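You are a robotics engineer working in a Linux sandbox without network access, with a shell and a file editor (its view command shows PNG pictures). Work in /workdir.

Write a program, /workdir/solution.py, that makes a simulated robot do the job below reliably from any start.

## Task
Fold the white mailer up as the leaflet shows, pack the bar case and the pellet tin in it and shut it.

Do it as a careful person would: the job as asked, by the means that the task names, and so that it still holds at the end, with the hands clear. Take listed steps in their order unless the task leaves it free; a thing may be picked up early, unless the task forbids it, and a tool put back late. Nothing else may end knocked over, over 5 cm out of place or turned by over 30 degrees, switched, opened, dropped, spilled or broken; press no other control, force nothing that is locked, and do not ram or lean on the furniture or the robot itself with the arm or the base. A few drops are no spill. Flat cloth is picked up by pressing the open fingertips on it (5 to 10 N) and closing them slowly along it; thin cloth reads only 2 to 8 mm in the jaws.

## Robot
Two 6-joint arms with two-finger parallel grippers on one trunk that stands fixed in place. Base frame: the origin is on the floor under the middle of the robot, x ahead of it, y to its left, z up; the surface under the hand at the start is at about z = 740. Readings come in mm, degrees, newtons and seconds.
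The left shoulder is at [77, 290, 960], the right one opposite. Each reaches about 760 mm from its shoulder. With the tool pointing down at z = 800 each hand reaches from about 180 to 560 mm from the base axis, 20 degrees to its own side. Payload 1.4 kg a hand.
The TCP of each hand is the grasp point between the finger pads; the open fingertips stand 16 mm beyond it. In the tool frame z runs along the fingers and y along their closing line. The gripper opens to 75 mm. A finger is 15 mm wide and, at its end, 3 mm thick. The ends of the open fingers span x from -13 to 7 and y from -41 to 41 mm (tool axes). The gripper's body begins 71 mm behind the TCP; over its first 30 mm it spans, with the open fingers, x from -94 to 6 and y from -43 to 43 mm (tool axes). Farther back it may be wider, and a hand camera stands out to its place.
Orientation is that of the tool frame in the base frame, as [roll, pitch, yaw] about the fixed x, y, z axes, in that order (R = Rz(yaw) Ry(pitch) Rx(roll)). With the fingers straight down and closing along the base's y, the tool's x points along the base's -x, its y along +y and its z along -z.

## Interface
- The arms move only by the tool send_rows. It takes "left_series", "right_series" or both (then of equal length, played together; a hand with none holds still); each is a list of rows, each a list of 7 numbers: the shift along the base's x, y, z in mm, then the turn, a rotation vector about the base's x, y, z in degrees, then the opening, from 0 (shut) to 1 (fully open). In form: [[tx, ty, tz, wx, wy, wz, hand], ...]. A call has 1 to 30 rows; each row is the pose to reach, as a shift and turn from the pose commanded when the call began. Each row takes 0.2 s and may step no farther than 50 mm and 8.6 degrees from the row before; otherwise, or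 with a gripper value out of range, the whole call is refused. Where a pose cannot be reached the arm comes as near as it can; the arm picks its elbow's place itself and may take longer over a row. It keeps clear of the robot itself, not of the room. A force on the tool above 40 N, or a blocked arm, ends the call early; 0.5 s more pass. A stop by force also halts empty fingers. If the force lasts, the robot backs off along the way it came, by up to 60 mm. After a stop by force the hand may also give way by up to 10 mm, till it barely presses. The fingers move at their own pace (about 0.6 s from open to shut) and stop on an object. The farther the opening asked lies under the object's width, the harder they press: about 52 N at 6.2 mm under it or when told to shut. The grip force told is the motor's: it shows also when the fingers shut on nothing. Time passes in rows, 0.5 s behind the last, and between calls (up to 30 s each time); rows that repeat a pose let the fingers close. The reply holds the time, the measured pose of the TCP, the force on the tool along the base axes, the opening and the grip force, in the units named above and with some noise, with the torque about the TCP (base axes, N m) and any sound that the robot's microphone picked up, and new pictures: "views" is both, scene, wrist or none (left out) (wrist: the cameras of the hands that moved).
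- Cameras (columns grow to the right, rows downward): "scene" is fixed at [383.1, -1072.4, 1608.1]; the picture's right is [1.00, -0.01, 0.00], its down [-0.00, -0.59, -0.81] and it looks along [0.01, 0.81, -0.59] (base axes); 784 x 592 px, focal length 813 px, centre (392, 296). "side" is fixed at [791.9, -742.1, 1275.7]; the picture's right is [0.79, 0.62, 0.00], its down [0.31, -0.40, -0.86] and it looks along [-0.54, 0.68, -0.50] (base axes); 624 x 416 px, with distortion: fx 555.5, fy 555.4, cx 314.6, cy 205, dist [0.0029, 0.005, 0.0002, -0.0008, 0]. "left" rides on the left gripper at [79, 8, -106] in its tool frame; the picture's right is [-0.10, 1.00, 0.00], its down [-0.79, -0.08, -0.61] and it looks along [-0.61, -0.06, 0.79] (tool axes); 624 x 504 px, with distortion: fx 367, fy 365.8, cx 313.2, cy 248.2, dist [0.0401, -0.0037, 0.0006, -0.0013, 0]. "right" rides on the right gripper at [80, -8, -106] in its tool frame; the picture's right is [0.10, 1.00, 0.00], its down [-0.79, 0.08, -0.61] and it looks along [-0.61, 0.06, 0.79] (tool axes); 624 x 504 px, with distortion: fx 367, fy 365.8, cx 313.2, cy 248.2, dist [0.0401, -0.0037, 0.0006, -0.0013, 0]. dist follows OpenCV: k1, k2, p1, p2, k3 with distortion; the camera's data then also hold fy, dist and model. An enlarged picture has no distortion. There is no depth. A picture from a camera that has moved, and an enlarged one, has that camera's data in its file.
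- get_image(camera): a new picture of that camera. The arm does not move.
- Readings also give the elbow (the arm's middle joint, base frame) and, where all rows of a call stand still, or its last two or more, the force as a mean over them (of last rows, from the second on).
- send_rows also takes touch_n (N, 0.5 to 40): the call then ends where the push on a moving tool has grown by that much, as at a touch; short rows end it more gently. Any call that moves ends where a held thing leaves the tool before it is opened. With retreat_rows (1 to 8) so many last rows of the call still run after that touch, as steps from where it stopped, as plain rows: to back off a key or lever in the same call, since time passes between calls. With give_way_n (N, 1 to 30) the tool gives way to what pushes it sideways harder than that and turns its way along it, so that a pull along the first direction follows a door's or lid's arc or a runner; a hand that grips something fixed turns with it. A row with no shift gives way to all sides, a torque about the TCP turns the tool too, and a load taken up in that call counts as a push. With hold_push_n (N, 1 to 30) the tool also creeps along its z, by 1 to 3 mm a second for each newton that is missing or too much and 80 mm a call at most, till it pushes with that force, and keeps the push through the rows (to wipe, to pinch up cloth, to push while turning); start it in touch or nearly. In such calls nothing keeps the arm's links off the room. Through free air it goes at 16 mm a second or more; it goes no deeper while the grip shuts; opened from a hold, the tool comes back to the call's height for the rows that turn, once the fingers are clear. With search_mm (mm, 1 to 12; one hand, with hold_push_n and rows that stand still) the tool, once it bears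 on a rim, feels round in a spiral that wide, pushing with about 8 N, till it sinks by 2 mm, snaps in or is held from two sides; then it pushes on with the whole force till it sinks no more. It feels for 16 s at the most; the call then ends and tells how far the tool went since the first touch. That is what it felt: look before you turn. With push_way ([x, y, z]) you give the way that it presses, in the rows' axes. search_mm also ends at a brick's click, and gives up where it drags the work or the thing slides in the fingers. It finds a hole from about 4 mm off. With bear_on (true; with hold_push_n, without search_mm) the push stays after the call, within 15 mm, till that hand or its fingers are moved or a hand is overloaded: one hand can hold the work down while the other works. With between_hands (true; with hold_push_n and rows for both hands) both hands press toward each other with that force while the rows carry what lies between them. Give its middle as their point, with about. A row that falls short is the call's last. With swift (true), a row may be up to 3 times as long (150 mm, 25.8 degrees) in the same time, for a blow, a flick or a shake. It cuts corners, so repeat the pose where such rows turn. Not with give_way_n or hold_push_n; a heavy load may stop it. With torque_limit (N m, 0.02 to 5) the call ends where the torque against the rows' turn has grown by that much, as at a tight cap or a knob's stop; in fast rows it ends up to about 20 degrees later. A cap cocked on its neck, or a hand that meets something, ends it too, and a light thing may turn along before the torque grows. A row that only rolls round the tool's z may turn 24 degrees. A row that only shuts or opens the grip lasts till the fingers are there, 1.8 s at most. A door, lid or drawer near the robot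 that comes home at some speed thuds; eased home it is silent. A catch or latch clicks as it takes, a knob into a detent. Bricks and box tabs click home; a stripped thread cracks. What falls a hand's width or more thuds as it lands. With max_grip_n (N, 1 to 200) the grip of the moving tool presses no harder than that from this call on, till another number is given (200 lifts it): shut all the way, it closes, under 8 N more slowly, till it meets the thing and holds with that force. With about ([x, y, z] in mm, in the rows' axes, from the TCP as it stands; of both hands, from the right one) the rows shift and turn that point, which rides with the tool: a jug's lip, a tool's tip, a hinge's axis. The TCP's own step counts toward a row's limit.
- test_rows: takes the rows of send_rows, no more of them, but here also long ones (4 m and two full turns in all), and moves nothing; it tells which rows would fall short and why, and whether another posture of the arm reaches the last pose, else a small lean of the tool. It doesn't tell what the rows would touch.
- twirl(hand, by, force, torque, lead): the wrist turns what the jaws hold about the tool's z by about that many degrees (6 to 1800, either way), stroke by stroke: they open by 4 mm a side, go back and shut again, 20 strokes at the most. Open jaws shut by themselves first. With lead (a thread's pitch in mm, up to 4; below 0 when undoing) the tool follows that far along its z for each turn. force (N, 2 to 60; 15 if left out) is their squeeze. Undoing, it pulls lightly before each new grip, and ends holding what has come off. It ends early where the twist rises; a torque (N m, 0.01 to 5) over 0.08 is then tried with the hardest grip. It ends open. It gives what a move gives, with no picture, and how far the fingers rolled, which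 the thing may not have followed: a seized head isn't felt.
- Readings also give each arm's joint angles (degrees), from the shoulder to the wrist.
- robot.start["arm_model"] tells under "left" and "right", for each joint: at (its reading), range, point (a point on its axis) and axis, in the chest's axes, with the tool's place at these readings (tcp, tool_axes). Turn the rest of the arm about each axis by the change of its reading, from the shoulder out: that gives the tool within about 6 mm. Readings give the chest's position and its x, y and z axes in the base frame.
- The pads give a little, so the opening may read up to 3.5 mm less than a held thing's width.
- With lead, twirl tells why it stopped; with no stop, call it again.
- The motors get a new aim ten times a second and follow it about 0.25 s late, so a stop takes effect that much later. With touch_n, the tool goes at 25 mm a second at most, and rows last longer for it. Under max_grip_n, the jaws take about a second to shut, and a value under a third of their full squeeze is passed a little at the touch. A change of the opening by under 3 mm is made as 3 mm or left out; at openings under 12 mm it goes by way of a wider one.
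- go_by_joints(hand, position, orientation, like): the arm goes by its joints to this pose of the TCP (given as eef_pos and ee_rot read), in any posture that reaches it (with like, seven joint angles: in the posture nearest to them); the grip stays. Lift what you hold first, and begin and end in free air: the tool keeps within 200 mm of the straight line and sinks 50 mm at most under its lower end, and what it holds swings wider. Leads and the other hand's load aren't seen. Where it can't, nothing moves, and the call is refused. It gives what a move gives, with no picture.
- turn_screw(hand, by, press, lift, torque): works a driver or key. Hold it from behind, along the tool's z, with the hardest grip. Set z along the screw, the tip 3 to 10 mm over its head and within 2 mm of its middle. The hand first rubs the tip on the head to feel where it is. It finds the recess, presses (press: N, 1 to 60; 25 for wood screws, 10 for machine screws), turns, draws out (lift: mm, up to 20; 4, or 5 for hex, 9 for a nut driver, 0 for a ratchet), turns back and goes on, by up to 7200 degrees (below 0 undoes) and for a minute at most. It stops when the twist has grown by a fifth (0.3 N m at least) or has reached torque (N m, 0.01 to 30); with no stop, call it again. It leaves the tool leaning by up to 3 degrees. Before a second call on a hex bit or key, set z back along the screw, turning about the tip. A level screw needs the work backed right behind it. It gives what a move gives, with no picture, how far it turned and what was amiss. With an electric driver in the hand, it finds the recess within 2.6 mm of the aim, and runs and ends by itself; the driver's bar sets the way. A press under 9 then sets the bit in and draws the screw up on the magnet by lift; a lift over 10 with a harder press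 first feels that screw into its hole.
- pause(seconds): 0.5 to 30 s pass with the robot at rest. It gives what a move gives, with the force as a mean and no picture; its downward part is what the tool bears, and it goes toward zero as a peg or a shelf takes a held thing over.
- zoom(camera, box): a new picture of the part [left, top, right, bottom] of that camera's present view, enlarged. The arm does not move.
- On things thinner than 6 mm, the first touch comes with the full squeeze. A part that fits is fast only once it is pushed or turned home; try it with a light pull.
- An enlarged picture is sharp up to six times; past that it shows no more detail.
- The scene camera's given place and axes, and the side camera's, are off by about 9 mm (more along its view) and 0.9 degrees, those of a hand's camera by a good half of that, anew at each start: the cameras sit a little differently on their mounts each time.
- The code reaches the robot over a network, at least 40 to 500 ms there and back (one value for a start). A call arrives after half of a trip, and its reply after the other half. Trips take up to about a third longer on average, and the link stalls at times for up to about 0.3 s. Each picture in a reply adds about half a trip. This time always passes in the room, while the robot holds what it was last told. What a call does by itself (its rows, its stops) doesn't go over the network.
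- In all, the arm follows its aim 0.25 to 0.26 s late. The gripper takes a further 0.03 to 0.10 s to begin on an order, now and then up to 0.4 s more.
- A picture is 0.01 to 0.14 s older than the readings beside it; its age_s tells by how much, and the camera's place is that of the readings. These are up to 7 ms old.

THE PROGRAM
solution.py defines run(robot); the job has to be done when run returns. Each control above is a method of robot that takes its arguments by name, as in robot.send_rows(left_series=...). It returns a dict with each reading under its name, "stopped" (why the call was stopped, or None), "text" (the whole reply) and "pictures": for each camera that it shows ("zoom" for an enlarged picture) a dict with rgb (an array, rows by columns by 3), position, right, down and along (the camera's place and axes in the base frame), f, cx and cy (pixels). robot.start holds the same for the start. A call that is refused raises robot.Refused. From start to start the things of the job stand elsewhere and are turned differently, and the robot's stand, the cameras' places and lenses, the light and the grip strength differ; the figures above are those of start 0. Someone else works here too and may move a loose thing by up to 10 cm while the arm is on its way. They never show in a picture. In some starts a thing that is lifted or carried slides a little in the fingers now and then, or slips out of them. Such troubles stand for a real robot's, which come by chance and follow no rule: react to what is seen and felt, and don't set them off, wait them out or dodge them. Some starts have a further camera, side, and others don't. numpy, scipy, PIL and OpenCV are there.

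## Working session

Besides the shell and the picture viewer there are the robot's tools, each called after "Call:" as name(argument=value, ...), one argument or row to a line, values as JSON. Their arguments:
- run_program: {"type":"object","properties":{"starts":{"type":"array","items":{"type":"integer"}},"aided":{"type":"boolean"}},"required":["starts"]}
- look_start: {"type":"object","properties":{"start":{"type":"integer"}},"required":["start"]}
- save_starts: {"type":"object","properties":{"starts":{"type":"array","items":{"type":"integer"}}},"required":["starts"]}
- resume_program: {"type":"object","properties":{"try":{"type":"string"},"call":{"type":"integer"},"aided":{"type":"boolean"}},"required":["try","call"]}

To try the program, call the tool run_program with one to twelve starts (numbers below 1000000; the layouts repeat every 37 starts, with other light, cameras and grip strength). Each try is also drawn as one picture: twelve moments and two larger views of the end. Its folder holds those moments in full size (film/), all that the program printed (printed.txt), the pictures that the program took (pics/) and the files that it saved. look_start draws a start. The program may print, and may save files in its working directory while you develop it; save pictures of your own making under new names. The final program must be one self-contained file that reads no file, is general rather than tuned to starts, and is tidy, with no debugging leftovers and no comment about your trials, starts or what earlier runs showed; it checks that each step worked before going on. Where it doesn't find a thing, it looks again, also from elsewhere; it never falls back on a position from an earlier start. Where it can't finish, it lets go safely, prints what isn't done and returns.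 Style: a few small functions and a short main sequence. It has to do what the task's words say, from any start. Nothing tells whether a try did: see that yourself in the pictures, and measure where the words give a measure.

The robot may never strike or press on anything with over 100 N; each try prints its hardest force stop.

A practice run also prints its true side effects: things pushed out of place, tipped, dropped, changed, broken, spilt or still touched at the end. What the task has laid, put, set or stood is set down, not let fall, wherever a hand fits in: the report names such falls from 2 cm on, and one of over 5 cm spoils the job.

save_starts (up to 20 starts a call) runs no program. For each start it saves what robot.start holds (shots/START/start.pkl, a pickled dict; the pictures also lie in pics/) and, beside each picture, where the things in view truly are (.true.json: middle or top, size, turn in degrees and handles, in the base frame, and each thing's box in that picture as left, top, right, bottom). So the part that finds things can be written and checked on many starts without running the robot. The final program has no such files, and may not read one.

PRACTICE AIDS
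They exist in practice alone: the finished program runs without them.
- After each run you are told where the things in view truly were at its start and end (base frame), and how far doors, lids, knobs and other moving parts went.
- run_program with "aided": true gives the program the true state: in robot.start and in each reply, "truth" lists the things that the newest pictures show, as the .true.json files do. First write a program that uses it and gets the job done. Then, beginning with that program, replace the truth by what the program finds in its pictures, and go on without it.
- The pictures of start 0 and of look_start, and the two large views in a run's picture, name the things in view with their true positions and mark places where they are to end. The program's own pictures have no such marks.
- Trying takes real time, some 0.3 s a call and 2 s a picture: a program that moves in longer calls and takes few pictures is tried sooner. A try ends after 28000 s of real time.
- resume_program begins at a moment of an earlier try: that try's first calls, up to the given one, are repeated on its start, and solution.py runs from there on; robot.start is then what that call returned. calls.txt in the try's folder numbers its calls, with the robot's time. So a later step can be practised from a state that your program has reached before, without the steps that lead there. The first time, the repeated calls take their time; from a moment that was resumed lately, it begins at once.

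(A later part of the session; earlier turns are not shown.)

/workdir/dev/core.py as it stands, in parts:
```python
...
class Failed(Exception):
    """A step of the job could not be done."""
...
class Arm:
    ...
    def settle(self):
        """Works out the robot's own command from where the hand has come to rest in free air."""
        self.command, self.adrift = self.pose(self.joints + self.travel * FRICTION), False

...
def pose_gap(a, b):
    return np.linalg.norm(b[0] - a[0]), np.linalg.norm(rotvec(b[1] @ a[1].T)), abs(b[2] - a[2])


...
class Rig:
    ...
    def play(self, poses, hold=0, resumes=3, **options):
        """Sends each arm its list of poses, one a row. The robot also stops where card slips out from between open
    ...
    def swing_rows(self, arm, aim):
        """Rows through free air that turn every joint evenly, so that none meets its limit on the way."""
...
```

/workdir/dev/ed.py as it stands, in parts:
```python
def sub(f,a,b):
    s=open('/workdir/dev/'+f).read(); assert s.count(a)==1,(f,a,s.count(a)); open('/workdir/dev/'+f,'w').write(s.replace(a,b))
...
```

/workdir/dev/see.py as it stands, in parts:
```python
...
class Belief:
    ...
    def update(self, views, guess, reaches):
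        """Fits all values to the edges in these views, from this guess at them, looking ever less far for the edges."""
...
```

```bash
cd /workdir/dev && cat moves.py job.py main.py mk.py final.py
```

```text
# ---------------------------------------------------------------- moves

def shifted(aim, by):
    return aim._replace(point=aim.point + by, force=NONE)


def raised(aim, by):
    return shifted(aim, by * UP)


def backed(aim, by):
    return shifted(aim, -by * aim.axes[:, 2])


def level(v):
    return unit(vec(v[0], v[1], 0))


def within_reach(arm, *aims):
    """These aims, with the wrist leant toward the shoulder, or from it, as far as it takes to reach them all."""
    axis = np.cross(UP, arm.pivots[0] - aims[0].point)
    for tilt in sorted(range(-20, 46, 5), key=abs):
        leant = [aim._replace(axes=turn(axis, tilt) @ aim.axes) for aim in aims]
        if all(map(arm.reaches, leant)):
            return leant
    return aims


def press(rig, aims, height=30):
    """Brings each arm down from above and leans it on its aim."""
    rig.together({arm: [*(raised(aim, z) for z in (height, 15, 8, 3, 0)), aim._replace(force=aim.force / 2), aim]
                  for arm, aim in aims.items()})


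def lift_off(rig, *arms, by=40):
    rig.together({arm: [raised(arm.aim, 2), raised(arm.aim, by)] for arm in arms})


def draw_off(rig, *arms, by=70):
    """Takes the hands up from the work and apart."""
    aside = {arm: within_reach(arm, shifted(arm.aim, vec(0, 60 * arm.side, by + 20))) for arm in arms}
    rig.together({arm: [raised(arm.aim, 2), raised(arm.aim, by), *aside[arm]] for arm in arms}, step=45)


def let_go(rig):
    """Lowers what a hand carries till it rests on something, opens the fingers a little, and draws both hands back and up."""
    for arm in sorted(rig.arms, key=lambda arm: -arm.aim.force[2]):
        if arm.aim.width == 0 and arm.width > 30:
            with suppress(Failed):
                rig.move(arm, raised(arm.present_aim(), TABLE + 2 - arm.tip()[2]), step=5, touch_n=8)
        aim = arm.present_aim()._replace(width=min(75, arm.width + 20))
        height = max(0, TABLE + 130 - backed(aim, 45).point[2])
        with suppress(Failed):
            rig.move(arm, aim, hold=1, max_grip_n=200)
            if height:
                rig.move(arm, *within_reach(arm, backed(aim, 45)), *within_reach(arm, raised(backed(aim, 45), height)), step=20)


def watch_aim(rig, arm):
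    """High up on the arm's own side of the mailer, with the camera looking across it."""
    box = rig.box
    x, y, _ = np.mean([box.on(name, *np.mean(panel[3], 0)) for name, panel in PANELS.items()], 0)
    own = vec(0, arm.side, 0)
    return within_reach(arm, Aim(vec(np.clip(x, 300, 430), y + 150 * arm.side, TABLE + 255), tool(own, own, 8), 75))[0]


def look(rig, arm):
    view = View(rig.robot.get_image(camera=arm.name)['pictures'][arm.name], arm)
    rig.belief.begin(view)
    return view


def fit(belief, views, guesses, creases, doubt):
    """The best belief that these views lead to from any of these guesses, with these creases free, and its merit."""
    folds, fits = [3 + HINGES.index(name) for name in HINGES if name in creases], []
    for guess in [*guesses, scan_folds(views, guesses[0], folds[::-1], 6)] if folds else guesses:
        fine = deepcopy(belief)
        if doubt:
            fine.forget(fine.BOX, guess[fine.BOX], np.r_[doubt, doubt, doubt / 4, np.where(abs(guess[fine.BOX][3:]) > 4, 3, 0.5)])
        fine.forget(folds, guess[folds], 10)
        rough = deepcopy(fine)
        rough.update(views, guess, (20, 12, 8, 5))
        fine.update(views, scan_folds(views, rough.values, folds), (8, 6, 4, 3, 3))
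        fits.append((fine, merit(views, fine.values)))
    belief, score = max(fits, key=lambda fitted: fitted[1])
    for view in views:
        belief.place_camera(view)
    return belief, score


def track(rig, views, expected, doubt, turns=0):
    """Fits the belief to these views, if they show the mailer. It may have slid by doubt and turned by turns, and the
    creases named in expected may have been folded, most likely to these angles."""
    likely = rig.belief.values.copy()
    likely[[3 + HINGES.index(name) for name in expected]] = list(expected.values())
    guesses = np.array([likely + share * (rig.belief.values - likely) for share in ((0, 0.45, 1) if expected else (0,))])
    if turns:
        for guess in guesses:
            matches = [match_mailer(view, guess, np.arange(-turns, turns + 1, 2), 60 + 3 * doubt) for view in views]
            guess[:3] = max(matches, key=lambda match: match[0])[1]
    belief, score = fit(rig.belief, views, guesses, expected, doubt)
    astray = [hinge for name, sought, met in zip(PANELS, *support(views, belief.values)) if sought - 1.6 * met > 6
              for hinge in lineage(name)[:2] if hinge.endswith(tuple(FOLD_RANGES))]
    if astray and abs(belief.values[belief.BOX][3:]).max() > 10:
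        guess = np.r_[belief.values[belief.BOX], guesses[0, len(belief.BOX):]]
        other, better = fit(rig.belief, views, [guess], [*expected, *astray], doubt)
        status(rig, f'astray {sorted({_short(n) for n in astray})} {score:.0f} {better:.0f}')
        belief = other if better > score + 8 else belief
    for view in views:
        belief.place_camera(view)
    sought, met = support(views, belief.values).sum(1)
    shown = met > max(50, 0.6 * sought)
    status(rig, f'met {met:.0f}/{sought:.0f}', not shown)
    if shown:
        rig.belief = belief
    for view in views:
        rig.belief.place_camera(view)
    return shown


def scene_view(rig):
    return View(rig.robot.get_image(camera='scene')['pictures']['scene'])


def spot_mailer(rig):
    """Finds the mailer roughly, anywhere on the table, with the scene camera."""
    shape = np.r_[400, 0, 0, rig.belief.values[3:]]
    rig.belief.forget(rig.belief.PLACE, match_mailer(scene_view(rig), shape, np.arange(0, 360, 4), 300)[1], (60, 60, 10))


def survey(rig, expected={}, doubt=10):
    """Looks at the mailer from both sides; if it is not there, seeks it from afar and looks again."""
    for _ in range(3):
        rig.swing(*[(arm, watch_aim(rig, arm)) for arm in rig.arms])
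        rig.views = [look(rig, arm) for arm in rig.arms]
        if track(rig, rig.views, expected, doubt) or track(rig, rig.views, expected, 40, 90):
            return
        rig.swing(*[(arm, rest_aim(arm)) for arm in rig.arms])
        spot_mailer(rig)
    raise Failed('the mailer was lost from sight')


def find_blank(rig):
    """Finds the blank and the table's edge, and learns where the hands truly are by looking in several postures."""
    spot_mailer(rig)
    shown = 0
    for camera, tilt, height in (90, 8, 255), (130, 35, 130), (180, 0, 130), (180, 52, 70):
        x, y, _ = rig.box.at(0, 50)
        rig.swing(*[(arm, *within_reach(arm, Aim(vec(np.clip(x - 30, 300, 420), y + (100 + height / 5) * arm.side, TABLE + height),
                                                 tool(heading(camera * arm.side), vec(0, arm.side, 0), tilt), 75))) for arm in rig.arms])
        shown += sum(track(rig, [look(rig, arm)], {}, 0, 14) for arm in rig.arms)
    survey(rig, doubt=0)
    if shown < 6:
        raise Failed('too few pictures showed it')
    rig.station = np.clip(table_edge(rig.views) + 78, 360, 410)
    status(rig, f'station {rig.station} shown {shown}')


def rest_aim(arm):
    return Aim(vec(340, 330 * arm.side, 930), tool(heading(180), vec(0, arm.side, 0), 10), 75)


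def find_item(rig, arm, item, place):
    """Looks for the item with the hand's camera: at place, where it was last seen, and then all over the arm's side."""
    spots = [(x, y * arm.side) for y in (330, 150, 480) for x in (400, 580, 280)]
    for x, y, *_ in [place] * (place is not None) + spots:
        shoulder = vec(*arm.pivots[0][:2], TABLE + 185)
        out = vec(x, y, TABLE + 185) - shoulder
        rig.swing((arm, Aim(shoulder + np.clip(np.linalg.norm(out) - 70, 150, 400) * unit(out), tool(-out), 75)))
        found = match_item(look(rig, arm), item, (x, y), 170, rig.box)
        if found is not None:
            return found
    raise Failed(f'the {item.name} was not found')


def plan_grasp(rig, arm, item, place):
    """A grasp across the item that the arm can reach, if possible with a slight lean toward the camera, or None."""
    home = level(arm.pivots[0] - place)
    cameras = [heading(place[2] + a) for a in (range(0, 360, 15) if item is TIN else (0, 180))]
    for tilt in 15, 5, 25, -5, -15, 30, -30:
        for camera in sorted(cameras, key=lambda c: -c @ home):
            aim = Aim(vec(place[0], place[1], TABLE + 2 + abs(tilt) / 8), tool(camera, camera, tilt), 75)
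            if rig.allows(arm, backed(aim, 80), aim):
                return aim


def bring_within_reach(rig, arm, item, place):
    """Hooks a finger behind the item and draws it toward the shoulder, or away from it if it lies too near."""
    home = level(arm.pivots[0] - place)
    far = (arm.pivots[0] - place) @ home > 350
    way, axes = (home, tool(home, home, 44)) if far else (-home, tool(arm.side * np.cross(UP, home), -home, 35))
    edge = vec(place[0], place[1], TABLE + 3) - way * (20 + max(item.solid @ turn(UP, place[2]).T @ -way))
    aim = Aim(edge, axes, 0)
    rig.swing((arm, raised(aim, 50)))
    rig.move(arm, aim, aim._replace(point=edge + 150 * way, force=2 * way - 2 * UP), step=15)
    lift_off(rig, arm, by=60)
    return place + 130 * way


def holds(arm, item):
    return abs(arm.width - item.width + 1) < 5


def grip_item(rig, arm, item):
    rig.move(arm, arm.aim._replace(width=0), hold=4, max_grip_n=25)
    return holds(arm, item)


def pick_up(rig, arm, item, place):
    """Grips the item where it lies."""
    for _ in range(6):
        place = find_item(rig, arm, item, place)
        aim = plan_grasp(rig, arm, item, place)
        if aim is None:
            place = bring_within_reach(rig, arm, item, place)
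            continue
        rig.swing((arm, backed(aim, 80)))
        closer = match_item(look(rig, arm), item, place, 15, rig.box)
        status(rig, f'{item.name} {place.round()} {closer}')
        if closer is None or abs((closer[2] - place[2] + 90) % 180 - 90) > 8:
            continue
        aim = shifted(aim, (closer - place) * (1, 1, 0))
        rig.move(arm, backed(aim, 30), backed(aim, 8), aim)
        if grip_item(rig, arm, item):
            return
        rig.move(arm, aim, raised(aim, 60))
    raise Failed(f'the {item.name} could not be picked up')


def set_down(rig, arm, item, aim, width=75):
    rig.move(arm, raised(aim, 6), aim._replace(force=-2 * UP), step=15)
    if not holds(arm, item):
        raise Failed('it slipped from the fingers')
    rig.move(arm, aim._replace(width=width), hold=2, max_grip_n=200)


def park(rig, arm, item):
    """Moves the item, just above the table, out to where it is not in the way of the folding."""
    pick_up(rig, arm, item, match_item(scene_view(rig), item, (430, 300 * arm.side), 330, rig.box))
    grasp, spot = arm.aim, vec(max(380, rig.station - 15), 480 * arm.side, arm.aim.point[2])
    here, there = (np.degrees(np.arctan2(*(p - arm.pivots[0])[1::-1])) for p in (grasp.point, spot))
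    aim = grasp._replace(point=spot, axes=turn(UP, there - here) @ grasp.axes)
    rig.move(arm, raised(grasp, 13), step=7)
    rig.move(arm, raised(aim, 13), step=25)
    set_down(rig, arm, item, aim)
    lift_off(rig, arm, by=70)
    rig.swing((arm, watch_aim(rig, arm)))
    rig.parked[item.name] = spot


def pinch_path(arm, places, own, other):
    """Aims for a fingertip that starts beside one corner of the blank and pushes into it, toward the other hand, as the
    blank goes through these places."""
    stages = [(places[0], places[0], -13, 0), (places[0], places[0], 8, 2.5), *((a, b, 8, 1) for a, b in zip(places, places[1:]))]
    for side in 1, -1:
        path = []
        for before, box, depth, pinch in stages:
            inward, way = unit(box.at(*other) - box.at(*own)), box.at(*own) - before.at(*own)
            force = 1.5 * way / (np.linalg.norm(way) + 2) + pinch * inward - 2.5 * UP
            path += within_reach(arm, Aim(box.at(*own) + depth * inward, tool(side * arm.side * np.cross(inward, UP)), 0, force))
            if inward[1] * arm.side > -0.55 or not arm.reaches(path[-1]):
                break
        else:
            return path


def plan_slide(rig, goal):
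    """The two hands' paths that take the blank as far as they can toward this x, y and yaw, and where it then lies."""
    start, folds = rig.belief.values[:3], rig.belief.values[3:]
    for share in 1, 0.7, 0.4:
        places = [Mailer(np.r_[start + s * (goal - start), folds]) for s in np.linspace(0, share, 7)]
        for corners in sorted(CORNERS, key=lambda pair: -min(box.at(*corner)[0] for corner in pair for box in places)):
            corners = sorted(corners, key=lambda corner: -rig.box.at(*corner)[1])
            paths = {arm: pinch_path(arm, places, *corners[::arm.side]) for arm in rig.arms}
            if all(paths.values()):
                return paths, start + share * (goal - start)
    raise Failed('the blank lies out of reach')


def line_up(rig):
    """Pinches the blank between the two hands, by two inner corners, and slides it. The fingertips drag on the table,
    so at the end they are pushed on by as much as they lag."""
    paths, end = plan_slide(rig, blank_goal(rig))
    rig.swing(*[(arm, raised(path[0], 50)) for arm, path in paths.items()])
    press(rig, {arm: path[0] for arm, path in paths.items()})
    rig.together({arm: path[1:2] for arm, path in paths.items()}, step=12)
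    status(rig, 'pinched')
    rig.together({arm: path[2:] for arm, path in paths.items()}, step=20)
    rig.belief.values[:3] = end
    status(rig, 'carried')
    sideways = unit(np.cross(rig.left.aim.point - rig.right.aim.point, UP))
    for _ in range(2):
        lags = {arm: np.clip((arm.aim.point - arm.tip()) @ sideways, -20, 20) for arm in rig.arms}
        rig.together({arm: [arm.aim._replace(force=arm.aim.force + 0.18 * lag * sideways)] for arm, lag in lags.items()})
        status(rig, 'caught up')
    rig.together({arm: [shifted(arm.aim, 10 * unit(arm.aim.point - other.aim.point))] for arm, other in zip(rig.arms, rig.arms[::-1])})
    draw_off(rig, *rig.arms)


def blank_goal(rig):
    """Before the robot, with the lid to the left or the right."""
    yaw = 180 * round(rig.box.yaw / 180)
    return vec(np.clip(rig.box.centre[0] - 15, rig.station - 20, 410), -40 * cos(yaw), yaw)


def lined_up(rig):
    return (abs(rig.belief.values[:3] - blank_goal(rig)) < (30, 45, 8)).all()


# ---------------------------------------------------------------- the job

# Something to do, with what else it takes; the folds that it should leave; the test of whether it is done;
# and the steps that have to be done anew before it, should they no longer hold.
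Step = namedtuple('Step', 'name action arguments expected done needs', defaults=[()])


def stand(angle, *creases):
    return lambda rig: all(rig.box.folds[crease] > angle for crease in creases)


def packed(item, off_centre, foremost, hindmost):
    """The hand has set the item down in the box, and the pictures do not show it outside these bounds."""
    def test(rig):
        if item.name + ' set down' not in rig.felt:
            return False
        place = match_packed(rig.views, item, rig.box)
        status(rig, f'packed {None if place is None else place.round()}')
        return place is None or abs(place[0]) < off_centre and foremost < place[1] < hindmost
    return test


def wing_folded(wing):
    return lambda rig: wing + ' pinched' in rig.felt and rig.box.folds[wing] > 91


def is_shut(rig):
    return 'lid home' in rig.felt and rig.box.folds['lid'] > 75


def while_open(step):
    return step._replace(done=lambda rig: rig.box.folds['lid'] > 30 or step.done(rig))


def opening_steps(left, right):
    steps = [Step('find the blank', find_blank, (), None, lambda rig: rig.station is not None)]
    for arm, item in (left, CASE), (right, TIN):
        steps.append(Step(f'clear the {item.name} away', park, (arm, item), None, lambda rig, item=item: item.name in rig.parked))
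    ears = lambda wall: {f'{side} {wall} ear': -17 for side in ('left', 'right')}
    in_line = Step('bring the blank back into line', lambda rig: carry_box(rig, blank_goal(rig)), (), {},
                   lambda rig: rig.box.folds['front wall'] < 45 or lined_up(rig))
    return steps + [
        Step('line the blank up', line_up, (), {}, lined_up),
        Step('fold the front wall', fold_front, (), {'front wall': 88, 'lid': 15} | ears('front'),
             stand(76, 'front wall'), (in_line,)),
        Step('fold the back wall', fold_back, (), {'front wall': 82, 'back wall': 84, 'lid': -22} | ears('back'),
             stand(74, 'back wall'), (in_line,)),
        Step('turn the box to the robot', face_box, (), {}, faced(20, 5))]


def side_steps(left, right):
    ears, walls = [], []
    for worker, holder in (right, left), (left, right):
        pair = [f'{worker.name} {wall} ear' for wall in ('front', 'back')]
        parts = [f'{worker.name} {part}' for part in SIDE_PARTS]
        ears.append(Step(f'fold the {worker.name} ears', fold_ears, (worker, holder),
                         dict.fromkeys(pair, 85) | {'front wall': 79, 'back wall': 72}, stand(72, *pair)))
        walls.append(Step(f'fold the {worker.name} side wall', fold_side, (worker, holder),
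                          dict.fromkeys([*parts, 'front wall', 'back wall'], 88), stand(78, parts[0])))
    return ears + walls


def packing_steps(left, right):
    return [Step('pack the bar case', pack_case, (left,), {}, packed(CASE, 14, -4, 40)),
            Step('shove the bar case to the back', shove_case, (left,), {}, packed(CASE, 25, 28, 40)),
            Step('pack the pellet tin', pack_tin, (right,), {}, packed(TIN, 30, -22, 40))]


def lid_steps(left, right):
    flaps = [Step('fold the tuck flap', fold_tuck, (right, left), {'tuck flap': 55, 'lid': -22}, stand(42, 'tuck flap'))]
    for worker, holder in (right, left), (left, right):
        wing = worker.name + ' lid wing'
        flaps.append(Step(f'fold the {wing}', fold_wing, (worker, holder), {wing: 95, 'lid': -20}, wing_folded(wing)))
    return flaps + [Step('shut the lid', shut_lid, (right, left), {'lid': 88, 'tuck flap': 90}, is_shut, tuple(map(while_open, flaps)))]


def job(left, right):
    """The steps, in the leaflet's order."""
    in_reach = while_open(Step('bring the box back within reach', face_box, (), {}, faced(35, 8)))
    later = side_steps(left, right) + packing_steps(left, right) + lid_steps(left, right)
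    return opening_steps(left, right) + [step._replace(needs=(in_reach, *step.needs)) for step in later]


def carry_out(rig, step):
    """Does a step and looks at the outcome, again and again till it is done."""
    tries = 0
    while not step.done(rig):
        if (tries := tries + 1) > TRIES:
            raise Failed(f'it was not possible to {step.name}')
        for need in step.needs:
            carry_out(rig, need)
        try:
            step.action(rig, *step.arguments)
        except Failed as trouble:
            print(f'Trying to {step.name}, {trouble}.')
            status(rig, 'trouble')
            let_go(rig)
        if step.expected is not None:
            survey(rig, step.expected)
            status(rig, 'seen')


def run(robot):
    rig = Rig(robot)
    steps = job(*rig.arms)
    try:
        while steps:
            carry_out(rig, steps[0])
            del steps[0]
        print('The mailer is folded, packed and shut.')
    except Failed as trouble:
        let_go(rig)
        print(f'Giving up: {trouble}. Not done: {"; ".join(step.name for step in steps)}.')
"""mk.py [try call] 'step; step' -> solution.py (development build)"""
import sys,pickle,base64,zlib,os,py_compile
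os.chdir('/workdir/dev'); a=sys.argv[1:]
src=''.join(open(f).read() for f in('core.py','model.py','see.py','moves.py','steps.py','job.py','debug.py','devrun.py','x.py')); state,call='',0
if len(a)==3:
    call=int(a[1]); state=base64.b64encode(zlib.compress(pickle.load(open(f'../runs/{a[0]}/log.pkl','rb'))[1][call])).decode()
import re; a[-1]=re.sub(r'(\d+)\.\.(\d+)',lambda m:';'.join(f'do(rig,{i})' for i in range(int(m[1]),int(m[2])+1)),a[-1])
steps=[x.strip() for x in a[-1].split(';')]; steps=[x.replace(',R',',rig.right').replace(',L',',rig.left') if '(' in x else x+'(rig)' for x in steps]
open('../solution.py','w').write(src+f'\nSTATE, CALL, STEPS, QUIET = {state!r}, {call}, {steps!r}, {not call}\n'); py_compile.compile('../solution.py',doraise=True)
"""final.py : the self-contained program -> solution.py"""
import re,os,py_compile
os.chdir('/workdir/dev')
s=''.join(open(f).read() for f in('core.py','model.py','see.py','moves.py','steps.py','job.py','main.py'))
s=re.sub(r'^ *status\(rig, .*\n','',s,flags=re.M); assert 'status' not in s
open('../solution.py','w').write(s); py_compile.compile('../solution.py',doraise=True); print(len(s.split('\n')),'lines')
```

```bash
cd /workdir/dev && cat debug.py devrun.py ed.py; cat model.py
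```

```text
# ---------------------------------------------------------------- development only
TRUTH, SEEN, LAST = {}, [None], {}
_note = Rig.note


def say(*words):
    if globals().get('QUIET'):
        print(*words, file=open('status.txt', 'a'))
    else:
        print(*words)


def _take(reply):
    for x in reply.get('truth') or []:
        TRUTH[x['name'].replace('white mailer ', '')] = x


def note(self, reply):
    _take(reply)
    for line in reply['text'].split('\n'):
        if any(word in line for word in ('sound', 'click', 'thud', 'heard')):
            say('  ~', line[:150])
    return _note(self, reply)


Rig.note = note
if 'Sim' in globals():
    _swing = Rig.swing

    def swing(self, *pairs):
        self.robot.free = [arm.name for arm, _ in pairs]
        _swing(self, *pairs)
        self.robot.free = ()
    Rig.swing = swing
_short = lambda n: ''.join(w[0] for w in n.split()).upper() if ' ' in n else n
_f = lambda v: ','.join(f'{x:.0f}' for x in v)


def status(rig, tag, show=True):
    if not show:
        return
    box = rig.box
    out = [f'{tag}:']
    if not np.array_equal(rig.belief.values[:19].round(), SEEN[0]):
        SEEN[0] = rig.belief.values[:19].round()
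        out += [f'box {_f(rig.belief.values[:3])}'] + [f'{_short(k)}{v:.0f}' for k, v in box.folds.items() if abs(v) > 2.5] + ['|']
    if 'white mailer' in TRUTH:
        m = TRUTH['white mailer']
        now = {'at': f"{_f(m['centre'][:2])},{m['yaw']:.0f}", 'tilt': f"{m['tilt']:.0f}", **{_short(k): f"{v['now']:.0f}" for k, v in TRUTH.items() if 'now' in v}}
        R = turn(UP, m['yaw'])
        for k in 'bar case', 'pellet tin':
            if k in TRUTH and np.linalg.norm(d := R.T @ (vec(*TRUTH[k]['centre']) - m['centre'])) < 130:
                now['@' + k[0]] = _f(d) + f",{(TRUTH[k]['yaw'] - m['yaw'] + 90) % 180 - 90:.0f}" * (k == 'bar case') + f" t{TRUTH[k]['tilt']:.0f}" * (TRUTH[k].get('tilt', 0) > 3)
        out += [k + v for k, v in now.items() if v != LAST.get(k, '0') and (k == 'at' or k[0] == '@' or abs(float(v) - float(LAST.get(k, 0))) > 0.5 + ('W' not in k[1:])) and not LAST.update({k: v})]
    for a in rig.arms:
        tip = box.axes.T @ (a.tip(a.aim.finger) - box.centre)
        if abs(np.r_[tip, a.width] - LAST.get(a.name, 0)).max() > 1.5 and np.linalg.norm(tip) < 290:
            LAST[a.name] = np.r_[tip, a.width]
            out += [f"| {a.name[0].upper()} {_f(tip)} e {_f(box.axes.T @ (a.tip(a.aim.finger) - a.aim.point))} F {_f(box.axes.T @ a.force)}" + f" w{a.width:.0f}" * (0.5 < a.width < 74)]
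    say(*out, *(rig.robot.report() if 'Sim' in globals() else ()))
    if 'Sim' in globals():
        rig.robot.snap(tag)


# ---------------------------------------------------------------- development only: checkpoints
import base64, pickle, traceback, zlib


def dump(rig):
    arms = [{k: tuple(v) if k == 'aim' else v for k, v in a.__dict__.items()} for a in rig.arms]
    return pickle.dumps(dict(belief=rig.belief.__dict__, parked=rig.parked, felt=rig.felt, station=rig.station, arms=arms))


def restore(robot, state):
    state, rig = pickle.loads(state), Rig.__new__(Rig)
    rig.robot, rig.belief, rig.parked, rig.clicks = robot, Belief(), state['parked'], 0
    rig.felt = state.get('felt') or {x + ' set down' for x in state.get('packed', ())} | {x + ' side rolled' for x in state.get('rolled', ())}
    rig.station, rig.views = state.get('station', 360), []
    rig.belief.__dict__.update(state['belief'])
    rig.arms = rig.left, rig.right = Arm.__new__(Arm), Arm.__new__(Arm)
    for a, d in zip(rig.arms, state['arms']):
        a.__dict__.update(d)
        a.aim = Aim(*a.aim[:5])
    return rig


def do(rig, index):
    carry_out(rig, job(*rig.arms)[index])


class LogRobot:
    def __init__(s, r, n):
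        s._r, s.start, s.Refused, s.n, s.states = r, r.start, r.Refused, n, {}
        s.log = [('start', {}, s._strip(r.start), n)]

    def _strip(s, r):
        r = dict(r)
        if 'pictures' in r:
            r['pictures'] = {c: {k: v for k, v in p.items() if k != 'rgb'} for c, p in r['pictures'].items()}
        return r

    def __getattr__(s, n):
        f = getattr(s._r, n)

        def call(**k):
            r = f(**k)
            s.n += 1
            s.log.append((n, k, s._strip(r), s.n))
            _take(r)
            return r
        return call


SURVEYS, _track = [], track


def track(rig, views, *args):
    if not SURVEYS or SURVEYS[-1]['n'] != rig.robot.n:
        SURVEYS.append(dict(n=rig.robot.n, state=dump(rig), args=args, truth={k: v['now'] for k, v in TRUTH.items() if 'now' in v},
                            views=[(v.arm.name, {**v.lens, 'rgb': cv2.imencode('.png', v.lens['rgb'])[1]}) for v in views]))
    return _track(rig, views, *args)


def run(robot):
    robot = LogRobot(robot, CALL)
    rig = restore(robot, zlib.decompress(base64.b64decode(STATE))) if STATE else Rig(robot)
    try:
        for step in STEPS:
            eval(step)
            robot.states[robot.n] = dump(rig)
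            say(f'== {robot.n} {step}')
    except Failed as e:
        print('FAILED', step, e)
    except Exception:
        print(traceback.format_exc()[-600:])
    finally:
        pickle.dump((robot.log, robot.states, SURVEYS), open('log.pkl', 'wb'))
def sub(f,a,b):
    s=open('/workdir/dev/'+f).read(); assert s.count(a)==1,(f,a,s.count(a)); open('/workdir/dev/'+f,'w').write(s.replace(a,b))
def fn(f,name,new):
    import re
    s=open('/workdir/dev/'+f).read(); m=re.search(rf'^def {name}\(.*?(?=^\S|\Z)',s,re.S|re.M); assert m,name
    tail='\n\n\n' if m.end()<len(s) else '\n'
    open('/workdir/dev/'+f,'w').write(s[:m.start()]+(new.strip('\n')+tail if new.strip() else '')+s[m.end():])


# ---------------------------------------------------------------- the mailer

def mirrored(points, x=1, y=1):
    return [(px * x, py * y) for px, py in points]


def both_halves(points, x=1, y=1):
    return points + mirrored(points, x, y)[::-1]


def panel_table():
    """Name: parent, a point of the crease, the way out from it, outline. Flat blank, mm, x to the right, y to the lid."""
    notch = [(11 * cos(a), 11 * sin(a) - 115) for a in (0, 35, 70)]
    tuck = [(57.5 + 25 * cos(a), 250 + 25 * sin(a)) for a in (0, 22, 45, 68, 90)]
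    ear = [(95, 57.5), (141, 57.5), (145, 61.5), (145, 97.5), (120, 111.5), (95, 113)]
    wing = [(86.8, 118.5), (97, 120.5), (110, 127.5), (122, 138.5), (139, 162.5), (139, 195.5), (86.8, 213.5)]
    inner = [(166.1, 51.5), (225, 48.7), (225, 38.5), (228, 37), (228, 20), (225, 18.5)]
    table = {'base': (None, (0, 0), (1, 0), both_halves([(98.2, -54), (98.2, 54)], x=-1)),
             'front wall': ('base', (0, -54), (0, -1), both_halves([(95, -54), (95, -115)] + notch, x=-1)),
             'back wall': ('base', (0, 54), (0, 1), both_halves([(95, 54), (95, 115)], x=-1)),
             'lid': ('back wall', (0, 115), (0, 1), both_halves([(86.8, 115), (86.8, 219.5)], x=-1)),
             'tuck flap': ('lid', (0, 219.5), (0, 1), both_halves([(82.5, 219.5)] + tuck, x=-1))}
    for side, s in ('right', 1), ('left', -1):
        for name, parent, y, outline in (
                ('front ear', 'front wall', -85, mirrored(ear, y=-1)), ('back ear', 'back wall', 85, ear),
                ('lid wing', 'lid', 166, wing), ('outer wall', 'base', 0, both_halves([(98.2, 55.5), (159.3, 55.5)], y=-1)),
                ('wall top', side + ' outer wall', 0, both_halves([(159.3, 52), (166.1, 52)], y=-1)),
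                ('inner wall', side + ' wall top', 0, both_halves(inner, y=-1))):
            table[f'{side} {name}'] = (parent, (outline[0][0] * s, y), (s, 0), mirrored(outline, x=s))
    return table


HALF_CARD = 1.5
PANELS = panel_table()
SLOTS = [mirrored([(89.5, 17), (92.8, 17), (92.8, 40), (89.5, 40)], x, y) for x in (1, -1) for y in (1, -1)]
HINGES = list(PANELS)[1:]
SIDE_PARTS = 'outer wall', 'wall top', 'inner wall'
FOLD_RANGES = {'front wall': (0, 108), 'back wall': (0, 108), 'outer wall': (0, 96), 'lid': (-56, 96), 'flap': (-8, 112),
               'ear': (-56, 112), 'wing': (-8, 124)}
CORNERS = [mirrored(pair, x) for x in (1, -1) for pair in (  # inner corners of the blank that face each other
    [(91, 221), (-152, -62)], [(152, 62), (-152, -62)], [(91, 221), (0, -109)])]


def panel_map():
    """The flat blank as a picture of panel numbers, two pixels a mm."""
    numbers = np.full((1200, 1200), 255, np.uint8)
    for number, outline in [*enumerate(panel[3] for panel in PANELS.values()), *((255, slot) for slot in SLOTS)]:
        cv2.fillPoly(numbers, [np.int32(np.round(2 * np.array(outline) + 600))], number)
    return numbers


def panel_at(points):
    columns, rows = np.clip(np.round(2 * points[..., :2] + 600), 0, 1199).astype(int).T
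    return PANEL_MAP[rows, columns].T


def edge_points():
    """Points along all edges of the panels: the panel's number, the point, the way out, and whether it is a cut edge."""
    found = []
    outlines = [(number, panel[3], 1) for number, panel in enumerate(PANELS.values())] + [(0, slot, -1) for slot in SLOTS]
    for number, outline, way in outlines:
        corners = np.array([(*corner, 0) for corner in outline])
        way *= np.sign(cv2.contourArea(np.float32(outline), True))
        for a, b in zip(corners, np.roll(corners, -1, 0)):
            count = max(1, int(np.linalg.norm(b - a) / 4))
            found += [(number, a + (b - a) * (i + 0.5) / count, way * unit(np.cross(b - a, UP))) for i in range(count)]
    numbers, points, outward = map(np.array, zip(*found))
    return numbers, points, outward, panel_at(points + outward) == 255


def lineage(name):
    return [name] + lineage(PANELS[name][0]) if name else []


PANEL_MAP = panel_map()
EDGES = edge_points()
MOVES_WITH = np.array([[hinge in lineage(name) for hinge in HINGES] for name in PANELS])


class Mailer:
    """The mailer with its base at x, y and yaw, and its creases folded by these angles."""

    def __init__(self, values):
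        self.centre, self.yaw = vec(values[0], values[1], TABLE), values[2]
        self.axes = turn(UP, self.yaw)
        self.x, self.y = self.axes.T[:2]
        self.folds = dict(zip(HINGES, values[3:]))
        self.frames, self.hinges = {'base': (self.axes, self.at(0, 0, HALF_CARD))}, []
        for name, angle in self.folds.items():
            parent, crease, out, _ = PANELS[name]
            axes, shift = self.frames[parent]
            crease, axis = vec(*crease, 0), vec(out[1], -out[0], 0)
            own = axes @ turn(axis, angle)
            self.frames[name] = own, shift + (axes - own) @ crease
            self.hinges.append((shift + axes @ crease, axes @ axis))

    def folded(self, folds):
        return Mailer(np.r_[self.centre[:2], self.yaw, list((self.folds | folds).values())])

    def at(self, x, y, z=0):
        return self.centre + self.axes @ vec(x, y, z)

    def on(self, panel, x, y, z=0):
        """Where the point x, y of the flat blank has got to, z above the middle of the card."""
        axes, shift = self.frames[panel]
        return shift + axes @ vec(x, y, z)

    def cover(self, eye, points):
        """How far the first panel on each line of sight lies in front of its point (very negative: there is none)."""
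        axes, shifts = map(np.array, zip(*self.frames.values()))
        start = np.einsum('kij,ki->kj', axes, eye - shifts)[:, None]
        way = (points - eye) @ axes
        share = -start[..., 2] / (way[..., 2] + 1e-9)
        hit = (panel_at(start + share[..., None] * way) == np.arange(len(axes))[:, None]) & (share > 0)
        return np.where(hit, 1 - share, -9).max(0) * np.linalg.norm(points - eye, axis=1)
```

```bash
cd /workdir/dev && cat see.py; cat wl.py; ls ../runs | tail -30
```

```text
# ---------------------------------------------------------------- seeing

def sample(image, pixels):
    if pixels.size == 0:
        return pixels[..., 0]
    return cv2.remap(image, np.float32(pixels), None, cv2.INTER_LINEAR)


class View:
    """A picture, sorted into white card, wooden table and black robot, and the camera that took it."""

    def __init__(self, picture, arm=None):
        self.lens, self.arm = picture, arm
        self.eye, self.axes = vec(*picture['position']), np.transpose([picture[k] for k in ('right', 'down', 'along')])
        self.given = self.eye, self.axes
        self.rgb = cv2.GaussianBlur(np.float32(picture['rgb']), (0, 0), 0.8) + 1
        red, blue = self.rgb[..., 0], self.rgb[..., 2]
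        self.light, self.pale = np.log(blue), np.log(blue / red)
        self.card = np.float32((blue > 0.77 * red) & (red > 70))
        self.wood = np.float32((blue < 0.73 * red) & (red > 70))
        self.blue = np.float32((blue > 1.5 * red) & (blue > 45))
        dark = cv2.morphologyEx(np.float32((self.rgb.max(2) < 70) & (red < blue + 13)), cv2.MORPH_OPEN, np.ones((11, 11)))
        self.clear = 1 - cv2.dilate(dark, np.ones((7, 7)))

    def project(self, points):
        local = (points - self.eye) @ self.axes
        x, y = (np.clip(local[..., i] / np.maximum(local[..., 2], 1), -1.5, 1.5) for i in (0, 1))
        k1, k2, p1, p2, k3 = np.zeros(5) if self.lens.get('dist') is None else self.lens['dist']
        r = x * x + y * y
        radial = 1 + k1 * r + k2 * r ** 2 + k3 * r ** 3
        x, y = x * radial + 2 * p1 * x * y + p2 * (r + 2 * x * x), y * radial + p1 * (r + 2 * y * y) + 2 * p2 * x * y
        return np.stack([self.lens['f'] * x + self.lens['cx'], self.lens.get('fy', self.lens['f']) * y + self.lens['cy']], -1)

    def gradient(self, points, directions):
        """How many pixels each point moves along its direction in the picture for a mm along x, y and z."""
        return np.column_stack([((self.project(points + e) - self.project(points - e)) * directions).sum(1) / 2 for e in np.eye(3)])

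    def from_above(self, image, centre, cells, cell, height=0):
        """The image laid on a level square grid round centre; rows go along y and columns along x."""
        x, y = np.meshgrid(*[np.arange(-cells, cells + 1.0) * cell] * 2)
        return sample(image, self.project(np.dstack([x + centre[0], y + centre[1], 0 * x + TABLE + height])))

    def edges(self, box, wanted=None):
        """Points of the mailer where bright card should give way to something darker, with their pixels and ways out."""
        panels, points, out, cut = (column if wanted is None else column[wanted[EDGES[0]]] for column in EDGES)
        axes, shifts = (np.array(part)[panels] for part in zip(*box.frames.values()))
        points, out = shifts + np.einsum('nij,nj->ni', axes, points), np.einsum('nij,nj->ni', axes, out)
        distance = np.linalg.norm(self.eye - points, axis=1)
        sight = (self.eye - points) / distance[:, None]
        facing, end_on = (axes[..., 2] * sight).sum(1), (out * sight).sum(1)
        face = np.sign(facing)[:, None] * axes[..., 2]
        points, across = points + HALF_CARD * face, out * abs(facing)[:, None] - face * end_on[:, None]
        pixels = self.project(points)
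        normals = (self.project(points + np.cross(out, face)) - pixels) @ [[0, 1], [-1, 0]]
        normals *= np.sign(((self.project(points + across) - pixels) * normals).sum(1))[:, None]
        normals /= np.linalg.norm(normals, axis=1)[:, None] + 1e-9
        cut = cut & (2 * HALF_CARD * end_on * self.lens['f'] / distance > 1.5)
        outline = (abs(facing) > 0.2) & (box.cover(self.eye, points + 5 * across) < -999)
        use = (cut | outline) & (sample(self.clear, pixels[None])[0] > 0.99) & (box.cover(self.eye, points + 0.5 * (face + out)) < 0)
        return panels[use], points[use], pixels[use], normals[use]

    def nearest_edges(self, pixels, normals, reach):
        """For each pixel, how far along its normal the card ends, and whether it does end within reach."""
        steps = np.arange(-reach - 0.5, reach + 0.6, 0.5)
        starts = [pixels + along * normals @ [[0, 1], [-1, 0]] for along in (-2.5, 0, 2.5)]
        line = lambda image, by: sum(sample(image, start[:, None] + (steps + by)[:, None] * normals[:, None]) for start in starts) / 3
        drop = np.maximum(line(self.light, -1) - line(self.light, 1), 1.3 * (line(self.pale, -1) - line(self.pale, 1)))
        on_card = np.clip(1 + 3 * (line(self.pale, -2) + 0.26), 0, 1)
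        score = np.minimum(drop, 0.5 + drop / 9) * on_card * line(self.clear, 3) * np.exp(-0.5 * (steps / reach) ** 2)
        rows, best = np.arange(len(pixels)), score[:, 1:-1].argmax(1) + 1
        before, peak, after = (drop[rows, best + i] for i in (-1, 0, 1))
        return steps[best] + 0.25 * np.clip((after - before) / (2 * peak - before - after + 1e-6), -2, 2), score[rows, best] > 0.1

    def fingertips(self, guesses):
        """The pixels of the ends of the dark fingers, which point up in a hand's picture."""
        found = []
        for column, row in guesses.astype(int) - 36:
            window = cv2.resize(self.rgb[row:row + 84, column:column + 72, 0], None, fx=4, fy=4, interpolation=cv2.INTER_CUBIC)
            count, parts = cv2.connectedComponents(np.uint8(window < np.percentile(window, (5, 70)).mean()))
            rows, columns = np.nonzero(parts == 1 + np.bincount(parts[-1], minlength=count + 1)[1:].argmax())
            if len(rows) == 0 or rows.min() == 0:
                return np.full((2, 2), np.nan)
            found.append((column + columns[rows < rows.min() + 14].mean() / 4 - 0.4, row + rows.min() / 4 - 0.4))
        return np.array(found)


def match_shape(view, evidence, centre, height, solids, yaws, reach, cell):
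    """Slides and turns a shape, given as convex solids about centre, over a view of the level at this height.
    Gives the x, y and yaw where the evidence is for it inside and against it just outside, and how well it fits."""
    origin, best = vec(centre[0], centre[1], TABLE), (-np.inf, None)
    cells, slack = int(max(np.linalg.norm(solid, axis=1).max() for solid in solids) * 1.2 / cell) + 8, int(reach / cell)
    evidence = view.from_above(evidence, centre, cells + slack, cell, height)
    for yaw in yaws:
        shape, band = np.zeros((2 * cells + 1,) * 2, np.float32), np.ones((11, 11))
        for solid in solids:
            rays = origin + solid @ turn(UP, yaw).T - view.eye
            shadow = view.eye - origin + rays * (TABLE + height - view.eye[2]) / np.minimum(rays[:, 2:], -10)
            cv2.fillConvexPoly(shape, cv2.convexHull(np.int32(16 * (shadow[:, :2] / cell + cells))), 1, shift=4)
        shape = 2 * shape - cv2.dilate(shape, band) - 0.7 * cv2.erode(shape, band)
        _, score, _, found = cv2.minMaxLoc(cv2.matchTemplate(evidence, shape, cv2.TM_CCORR) / abs(shape).sum())
        if score > best[0]:
            best = score, np.r_[origin[:2] + (np.array(found) - slack) * cell, yaw]
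    return best


def match_mailer(view, values, turns, reach):
    box = Mailer(np.r_[0, 0, 0, values[3:]])
    panels = [np.array([box.on(name, *corner) - box.centre for corner in panel[3]]) for name, panel in PANELS.items()]
    return match_shape(view, view.card - view.wood, values, 0, panels, values[2] + turns, reach, 4)


class Belief:
    """What the hands' pictures have shown so far. A Kalman filter over the mailer's place and folds and, for each arm,
    its joint offsets, the error in its camera's mount and the camera's wobble in the present picture."""

    PLACE, BOX = np.arange(3), np.arange(3 + len(HINGES))
    ARM = {'left': len(BOX) + np.arange(18).reshape(3, 6), 'right': len(BOX) + np.arange(18, 36).reshape(3, 6)}

    def __init__(self):
        arm = np.repeat([1.2, 2.5, 4, 0.5, 1, 1], 3)
        self.spread = np.diag(np.r_[np.full(len(self.BOX), 0.1), arm, arm] ** 2)
        self.values = np.zeros(len(self.spread))

    def forget(self, indices, values, doubt):
        self.values[indices] = values
        self.spread[indices], self.spread[:, indices] = 0, 0
        self.spread[indices, indices] = np.square(doubt)

    def place_camera(self, view):
        """Puts the camera of a hand's view where it is believed to be; gives the hand's TCP, axes and Jacobian."""
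        arm, (eye, camera) = view.arm, view.given
        arm.offsets, mount, wobble = self.values[self.ARM[arm.name]]
        read_at, read_axes, _ = arm.forward(arm.joints)
        at, axes, jacobian = arm.forward(arm.joints + arm.offsets)
        view.axes = axes @ read_axes.T @ camera @ from_rotvec((mount + wobble)[3:])
        view.eye = at + axes @ read_axes.T @ (eye + camera @ (mount + wobble)[:3] - read_at)
        return at, axes, jacobian

    def slopes(self, view, points, directions, panels=None):
        """How each point's pixel moves along its direction with each value. Points without panels ride with the hand."""
        joints, mount, wobble = self.ARM[view.arm.name]
        gradients, slopes = view.gradient(points, directions), np.zeros((len(points), len(self.values)))
        about = lambda pivot: np.radians(np.cross(points - pivot, gradients))
        slopes[:, mount] = -np.hstack([gradients @ view.axes, about(view.eye) @ view.axes])
        if panels is not None:
            (tcp, _, jacobian), box = self.place_camera(view), Mailer(self.values)
            folds = np.column_stack([about(pivot) @ axis for pivot, axis in box.hinges]) * MOVES_WITH[panels]
            slopes[:, self.BOX] = np.hstack([gradients[:, :2], about(box.centre)[:, 2:], folds])
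            slopes[:, joints] = -np.radians(gradients) @ jacobian[:3] - about(tcp) @ jacobian[3:]
            slopes[:, wobble] = slopes[:, mount]
        return slopes

    def begin(self, view):
        """Takes up a new view, and learns how the camera sits on the hand from the ends of the open fingers."""
        self.forget(self.ARM[view.arm.name][2], 0, np.repeat([0.5, 0.12], 3))
        tcp, axes, _ = self.place_camera(view)
        tips = np.array([tcp + axes @ vec(7, way * (view.arm.width / 2 + 2), 16) for way in (-1, 1)])
        misses = view.fingertips(view.project(tips)) - view.project(tips)
        doubt = self.spread.diagonal()[self.ARM[view.arm.name][1, 2]] ** 0.5
        if abs(misses[0] - misses[1]).max() < 20 and np.linalg.norm(misses) < 4 + 30 * doubt:
            slopes = self.slopes(view, np.repeat(tips, 2, 0), np.tile(np.eye(2), (2, 1))) / 1.5
            self.spread = np.linalg.inv(np.linalg.inv(self.spread) + slopes.T @ slopes)
            self.values += self.spread @ slopes.T @ misses.ravel() / 1.5
        self.place_camera(view)

    def update(self, views, guess, reaches):
        """Fits all values to the edges in these views, from this guess at them, looking ever less far for the edges."""
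        prior, certainty, self.values = self.values, np.linalg.inv(self.spread), guess.copy()
        for reach in reaches:
            information, pull, scale = certainty.copy(), certainty @ (prior - self.values), max(1.5, reach / 2)
            for view in views:
                self.place_camera(view)
                panels, points, pixels, normals = view.edges(Mailer(self.values))
                misses, found = view.nearest_edges(pixels, normals, reach)
                weights = found / (1 + (misses / scale) ** 2) ** 2 / (1.5 * scale) ** 2
                slopes = self.slopes(view, points, normals, panels)
                information += slopes.T * weights @ slopes
                pull += slopes.T @ (weights * misses)
            self.values += np.linalg.solve(information, pull)
        self.spread = np.linalg.inv(information)
        for view in views:
            self.place_camera(view)


def support(views, values, reach=2, wanted=None):
    """For each panel, how many edge points the views should show and how many of them they do show."""
    box, counts = Mailer(values), np.zeros((2, len(PANELS)))
    for view in views:
        panels, _, pixels, normals = view.edges(box, wanted)
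        counts += [np.bincount(panels, weights, len(PANELS)) for weights in (None, view.nearest_edges(pixels, normals, reach)[1])]
    return counts


def merit(views, values, reach=2, wanted=None):
    sought, met = support(views, values, reach, wanted).sum(1)
    return met - 0.4 * sought


def scan_folds(views, values, indices, reach=3):
    """The values with each of these folds, one after another, at the angle that the views bear out best."""
    values = values.copy()
    for index, limits in ((i, limits) for i in indices for kind, limits in FOLD_RANGES.items() if HINGES[i - 3].endswith(kind)):
        usual, angles, scores = values[index], np.arange(*limits, reach + 1), []
        for values[index] in angles:
            scores.append(merit(views, values, reach, MOVES_WITH[:, index - 3]) - 0.12 * abs(values[index] - usual))
        values[index] = angles[np.argmax(scores)]
    return values


def table_edge(views):
    """How far ahead of the robot the wood begins."""
    wood = sum(view.from_above(view.wood, (400, 0), 120, 4) for view in views)
    counts = (wood > 0.5).sum(0)[120::-1]
    return 400 - 4 * np.argmax(counts < 0.2 * counts[:10].mean())


Item = namedtuple('Item', 'name width solid turns colour')
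CASE = Item('bar case', 43, np.array([(x, y, z) for x in (-63, 63) for y in (-21.5, 21.5) for z in (0, 17)]), np.arange(-90, 90, 3), 'blue')
TIN = Item('pellet tin', 52, np.array([26 * heading(a) + 17 * UP for a in range(0, 360, 10)]), np.zeros(1), 'card')


def match_item(view, item, centre, reach, box):
    """The x, y and yaw at which a view shows the item, or None. The mailer is blotted out."""
    evidence = getattr(view, item.colour) - view.wood
    for name, panel in PANELS.items():
        cv2.fillPoly(evidence, [np.int32(view.project(np.array([box.on(name, *corner) for corner in panel[3]])))], 0)
    score, place = match_shape(view, evidence, centre, 17, [item.solid], item.turns, reach, 3)
    if score > (0.45 if item is CASE else 0.6):
        return match_shape(view, evidence, place, 17, [item.solid], place[2] + item.turns[::6] / 20, 8, 1)[1]


def match_packed(views, item, box):
    """The x, y and yaw of the item in the box's own frame, if both views show it there alike; else None."""
    places = []
    for view in views:
        rest = 1 - cv2.morphologyEx(np.float32(view.pale > 0.3), cv2.MORPH_CLOSE, np.ones((45, 45)))
        evidence = 1 - 2 * rest
        if item is TIN:  # it differs from the shaded floor only by its brightness
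            around = cv2.GaussianBlur(view.light * rest, (0, 0), 12) / (cv2.GaussianBlur(rest, (0, 0), 12) + 1e-6)
            evidence = np.clip(8 * (view.light - around), -1, 1) * rest
        opening = np.int32(view.project(np.array([box.at(x, y, 62) for x, y in both_halves([(90, -52), (90, 58)], x=-1)])))
        evidence *= cv2.fillPoly(0 * evidence, [opening], 1)
        top, yaws = item.solid * (1, 1, 0) + 20 * UP, box.yaw + item.turns[abs(item.turns) < 35]
        score, place = match_shape(view, evidence, box.centre, 20, [top], yaws, 60, 1.5)
        if score > 0.45:
            places.append(np.r_[(place - box.centre)[:2] @ box.axes[:2, :2], place[2] - box.yaw])
    if len(places) == 2 and abs(places[0] - places[1]).max() < 12:
        return np.mean(places, 0)
"""wl.py glob : the lid's true lean through the wing steps"""
import sys,glob,pickle,re
for f in sorted(sum((glob.glob(f'../runs/{g}*/status.txt') for g in sys.argv[1:]),[])):
    L=open(f).read().split('\n'); lid=bw=0; out=[]; on=False; W={'RLW':0,'LLW':0}; bel=None
    for l in L:
        tag=l.split(':')[0]; body=l.split(':',1)[-1]
        if ' box ' in l and '|' in body:
            b,body=body.split('|',1); m=re.search(r'lid(-?\d+)',b); bel=int(m[1]) if m else 0
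        if m:=re.search(r' lid(-?\d+)',body): lid=int(m[1])
        for k in W:
            if m:=re.search(k+r'(-?\d+)',body): W[k]=int(m[1])
        if 'do(rig,13)' in l: on=True; out.append(f'[{lid}]')
        if 'do(rig,16)' in l: break
        if on and tag in('rolled','let go','seen','pinched'):
            e=re.findall(r'([LR]) [-\d,]+ e (-?\d+),(-?\d+)',l)
            out.append({'rolled':f'r{lid}','let go':f'g{lid}'+(f'(e{e[-1][2]})' if e and 'w4' in l else ''),'pinched':f'p{lid}','seen':f'S{lid}/{bel} {W["RLW"]},{W["LLW"]} |'}[tag])
    print(f[8:20],*out[:24])
035_start42
036_start10
036_start13
036_start21
036_start28
036_start29
036_start31
036_start34
036_start35
036_start36
036_start6
037_start112
037_start115
037_start117
037_start122
037_start126
038_start115
040_start115
041_start115
042_start115
043_start148
043_start151
043_start164
043_start166
043_start167
043_start171
043_start172
043_start174
043_start178
043_start180
```

```bash
cd /workdir/dev && python3 - <<'E'
from ed import *
sub('core.py','''        for _ in range(2):
            self.play({arm: self.swing_rows(arm, aim) for arm, aim in pairs}, hold=1)
            short = [(arm, aim) for arm, aim in pairs if np.greater(pose_gap(arm.command, arm.reading)[:2], (15, 5)).any()]
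            for arm, aim in pairs:
                if arm.adrift or (arm, aim) in short:
                    arm.settle()
            if not (pairs := short):
                return
        raise Failed(f'the {pairs[0][0].name} arm fell short of its aim')''','''        for _ in range(2):
            self.play({arm: self.swing_rows(arm, aim) for arm, aim in pairs}, hold=1)
            short = {arm: aim for arm, aim in pairs if np.greater(pose_gap(arm.command, arm.reading)[:2], (15, 5)).any()}
            for arm, _ in pairs:
                if arm.adrift or arm in short:
                    arm.settle()
            if not (pairs := list(short.items())):
                return
        raise Failed(f'the {pairs[0][0].name} arm fell short of its aim')''')
sub('devrun.py',"        a.__dict__.update(d)\n","        a.__dict__.update({'adrift': False} | d)\n")
E
diff dev_bak8/core.py core.py 2>/dev/null || diff ../dev_bak8/core.py core.py; diff ../dev_bak7/core.py core.py | head -80; python3 mk.py '0..17'
```

```text
92c92
<         self.command = self.reading
---
>         self.command, self.adrift = self.reading, False  # adrift: the robot's own command may lie some mm from this one
104c104,108
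<         self.command = (*self.reading[:2], self.width if self.command[2] else 0)
---
>         self.command, self.adrift = (*self.reading[:2], self.width if self.command[2] else 0), True
> 
>     def settle(self):
>         """Works out the robot's own command from where the hand has come to rest in free air."""
>         self.command, self.adrift = self.pose(self.joints + self.travel * FRICTION), False
231c235
<             stopped = self.note(self.robot.send_rows(**series, **options))['stopped']
---
>             reply = self.note(self.robot.send_rows(**series, **options))
236c240,241
<         if stopped:
---
>             arm.adrift |= f'{arm.name} hand out of reach' in reply['text']
>         if reply['stopped']:
239c244
<         return stopped
---
>         return reply['stopped']
276,278c281
<             pairs = [(arm, aim) for arm, aim in pairs if np.greater(pose_gap(arm.command, arm.reading)[:2], (15, 5)).any()]
<             if not pairs:
<                 return
---
>             short = {arm: aim for arm, aim in pairs if np.greater(pose_gap(arm.command, arm.reading)[:2], (15, 5)).any()}
280c283,286
<                 arm.halt()
---
>                 if arm.adrift or arm in short:
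>                     arm.settle()
>             if not (pairs := list(short.items())):
>                 return
92c92
<         self.command = self.reading
---
>         self.command, self.adrift = self.reading, False  # adrift: the robot's own command may lie some mm from this one
104c104,108
<         self.command = (*self.reading[:2], self.width if self.command[2] else 0)
---
>         self.command, self.adrift = (*self.reading[:2], self.width if self.command[2] else 0), True
> 
>     def settle(self):
>         """Works out the robot's own command from where the hand has come to rest in free air."""
>         self.command, self.adrift = self.pose(self.joints + self.travel * FRICTION), False
231c235
<             stopped = self.note(self.robot.send_rows(**series, **options))['stopped']
---
>             reply = self.note(self.robot.send_rows(**series, **options))
236c240,241
<         if stopped:
---
>             arm.adrift |= f'{arm.name} hand out of reach' in reply['text']
>         if reply['stopped']:
239c244
<         return stopped
---
>         return reply['stopped']
276,278c281
<             pairs = [(arm, aim) for arm, aim in pairs if np.greater(pose_gap(arm.command, arm.reading)[:2], (15, 5)).any()]
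<             if not pairs:
<                 return
---
>             short = {arm: aim for arm, aim in pairs if np.greater(pose_gap(arm.command, arm.reading)[:2], (15, 5)).any()}
280c283,286
<                 arm.halt()
---
>                 if arm.adrift or arm in short:
>                     arm.settle()
>             if not (pairs := list(short.items())):
>                 return
```

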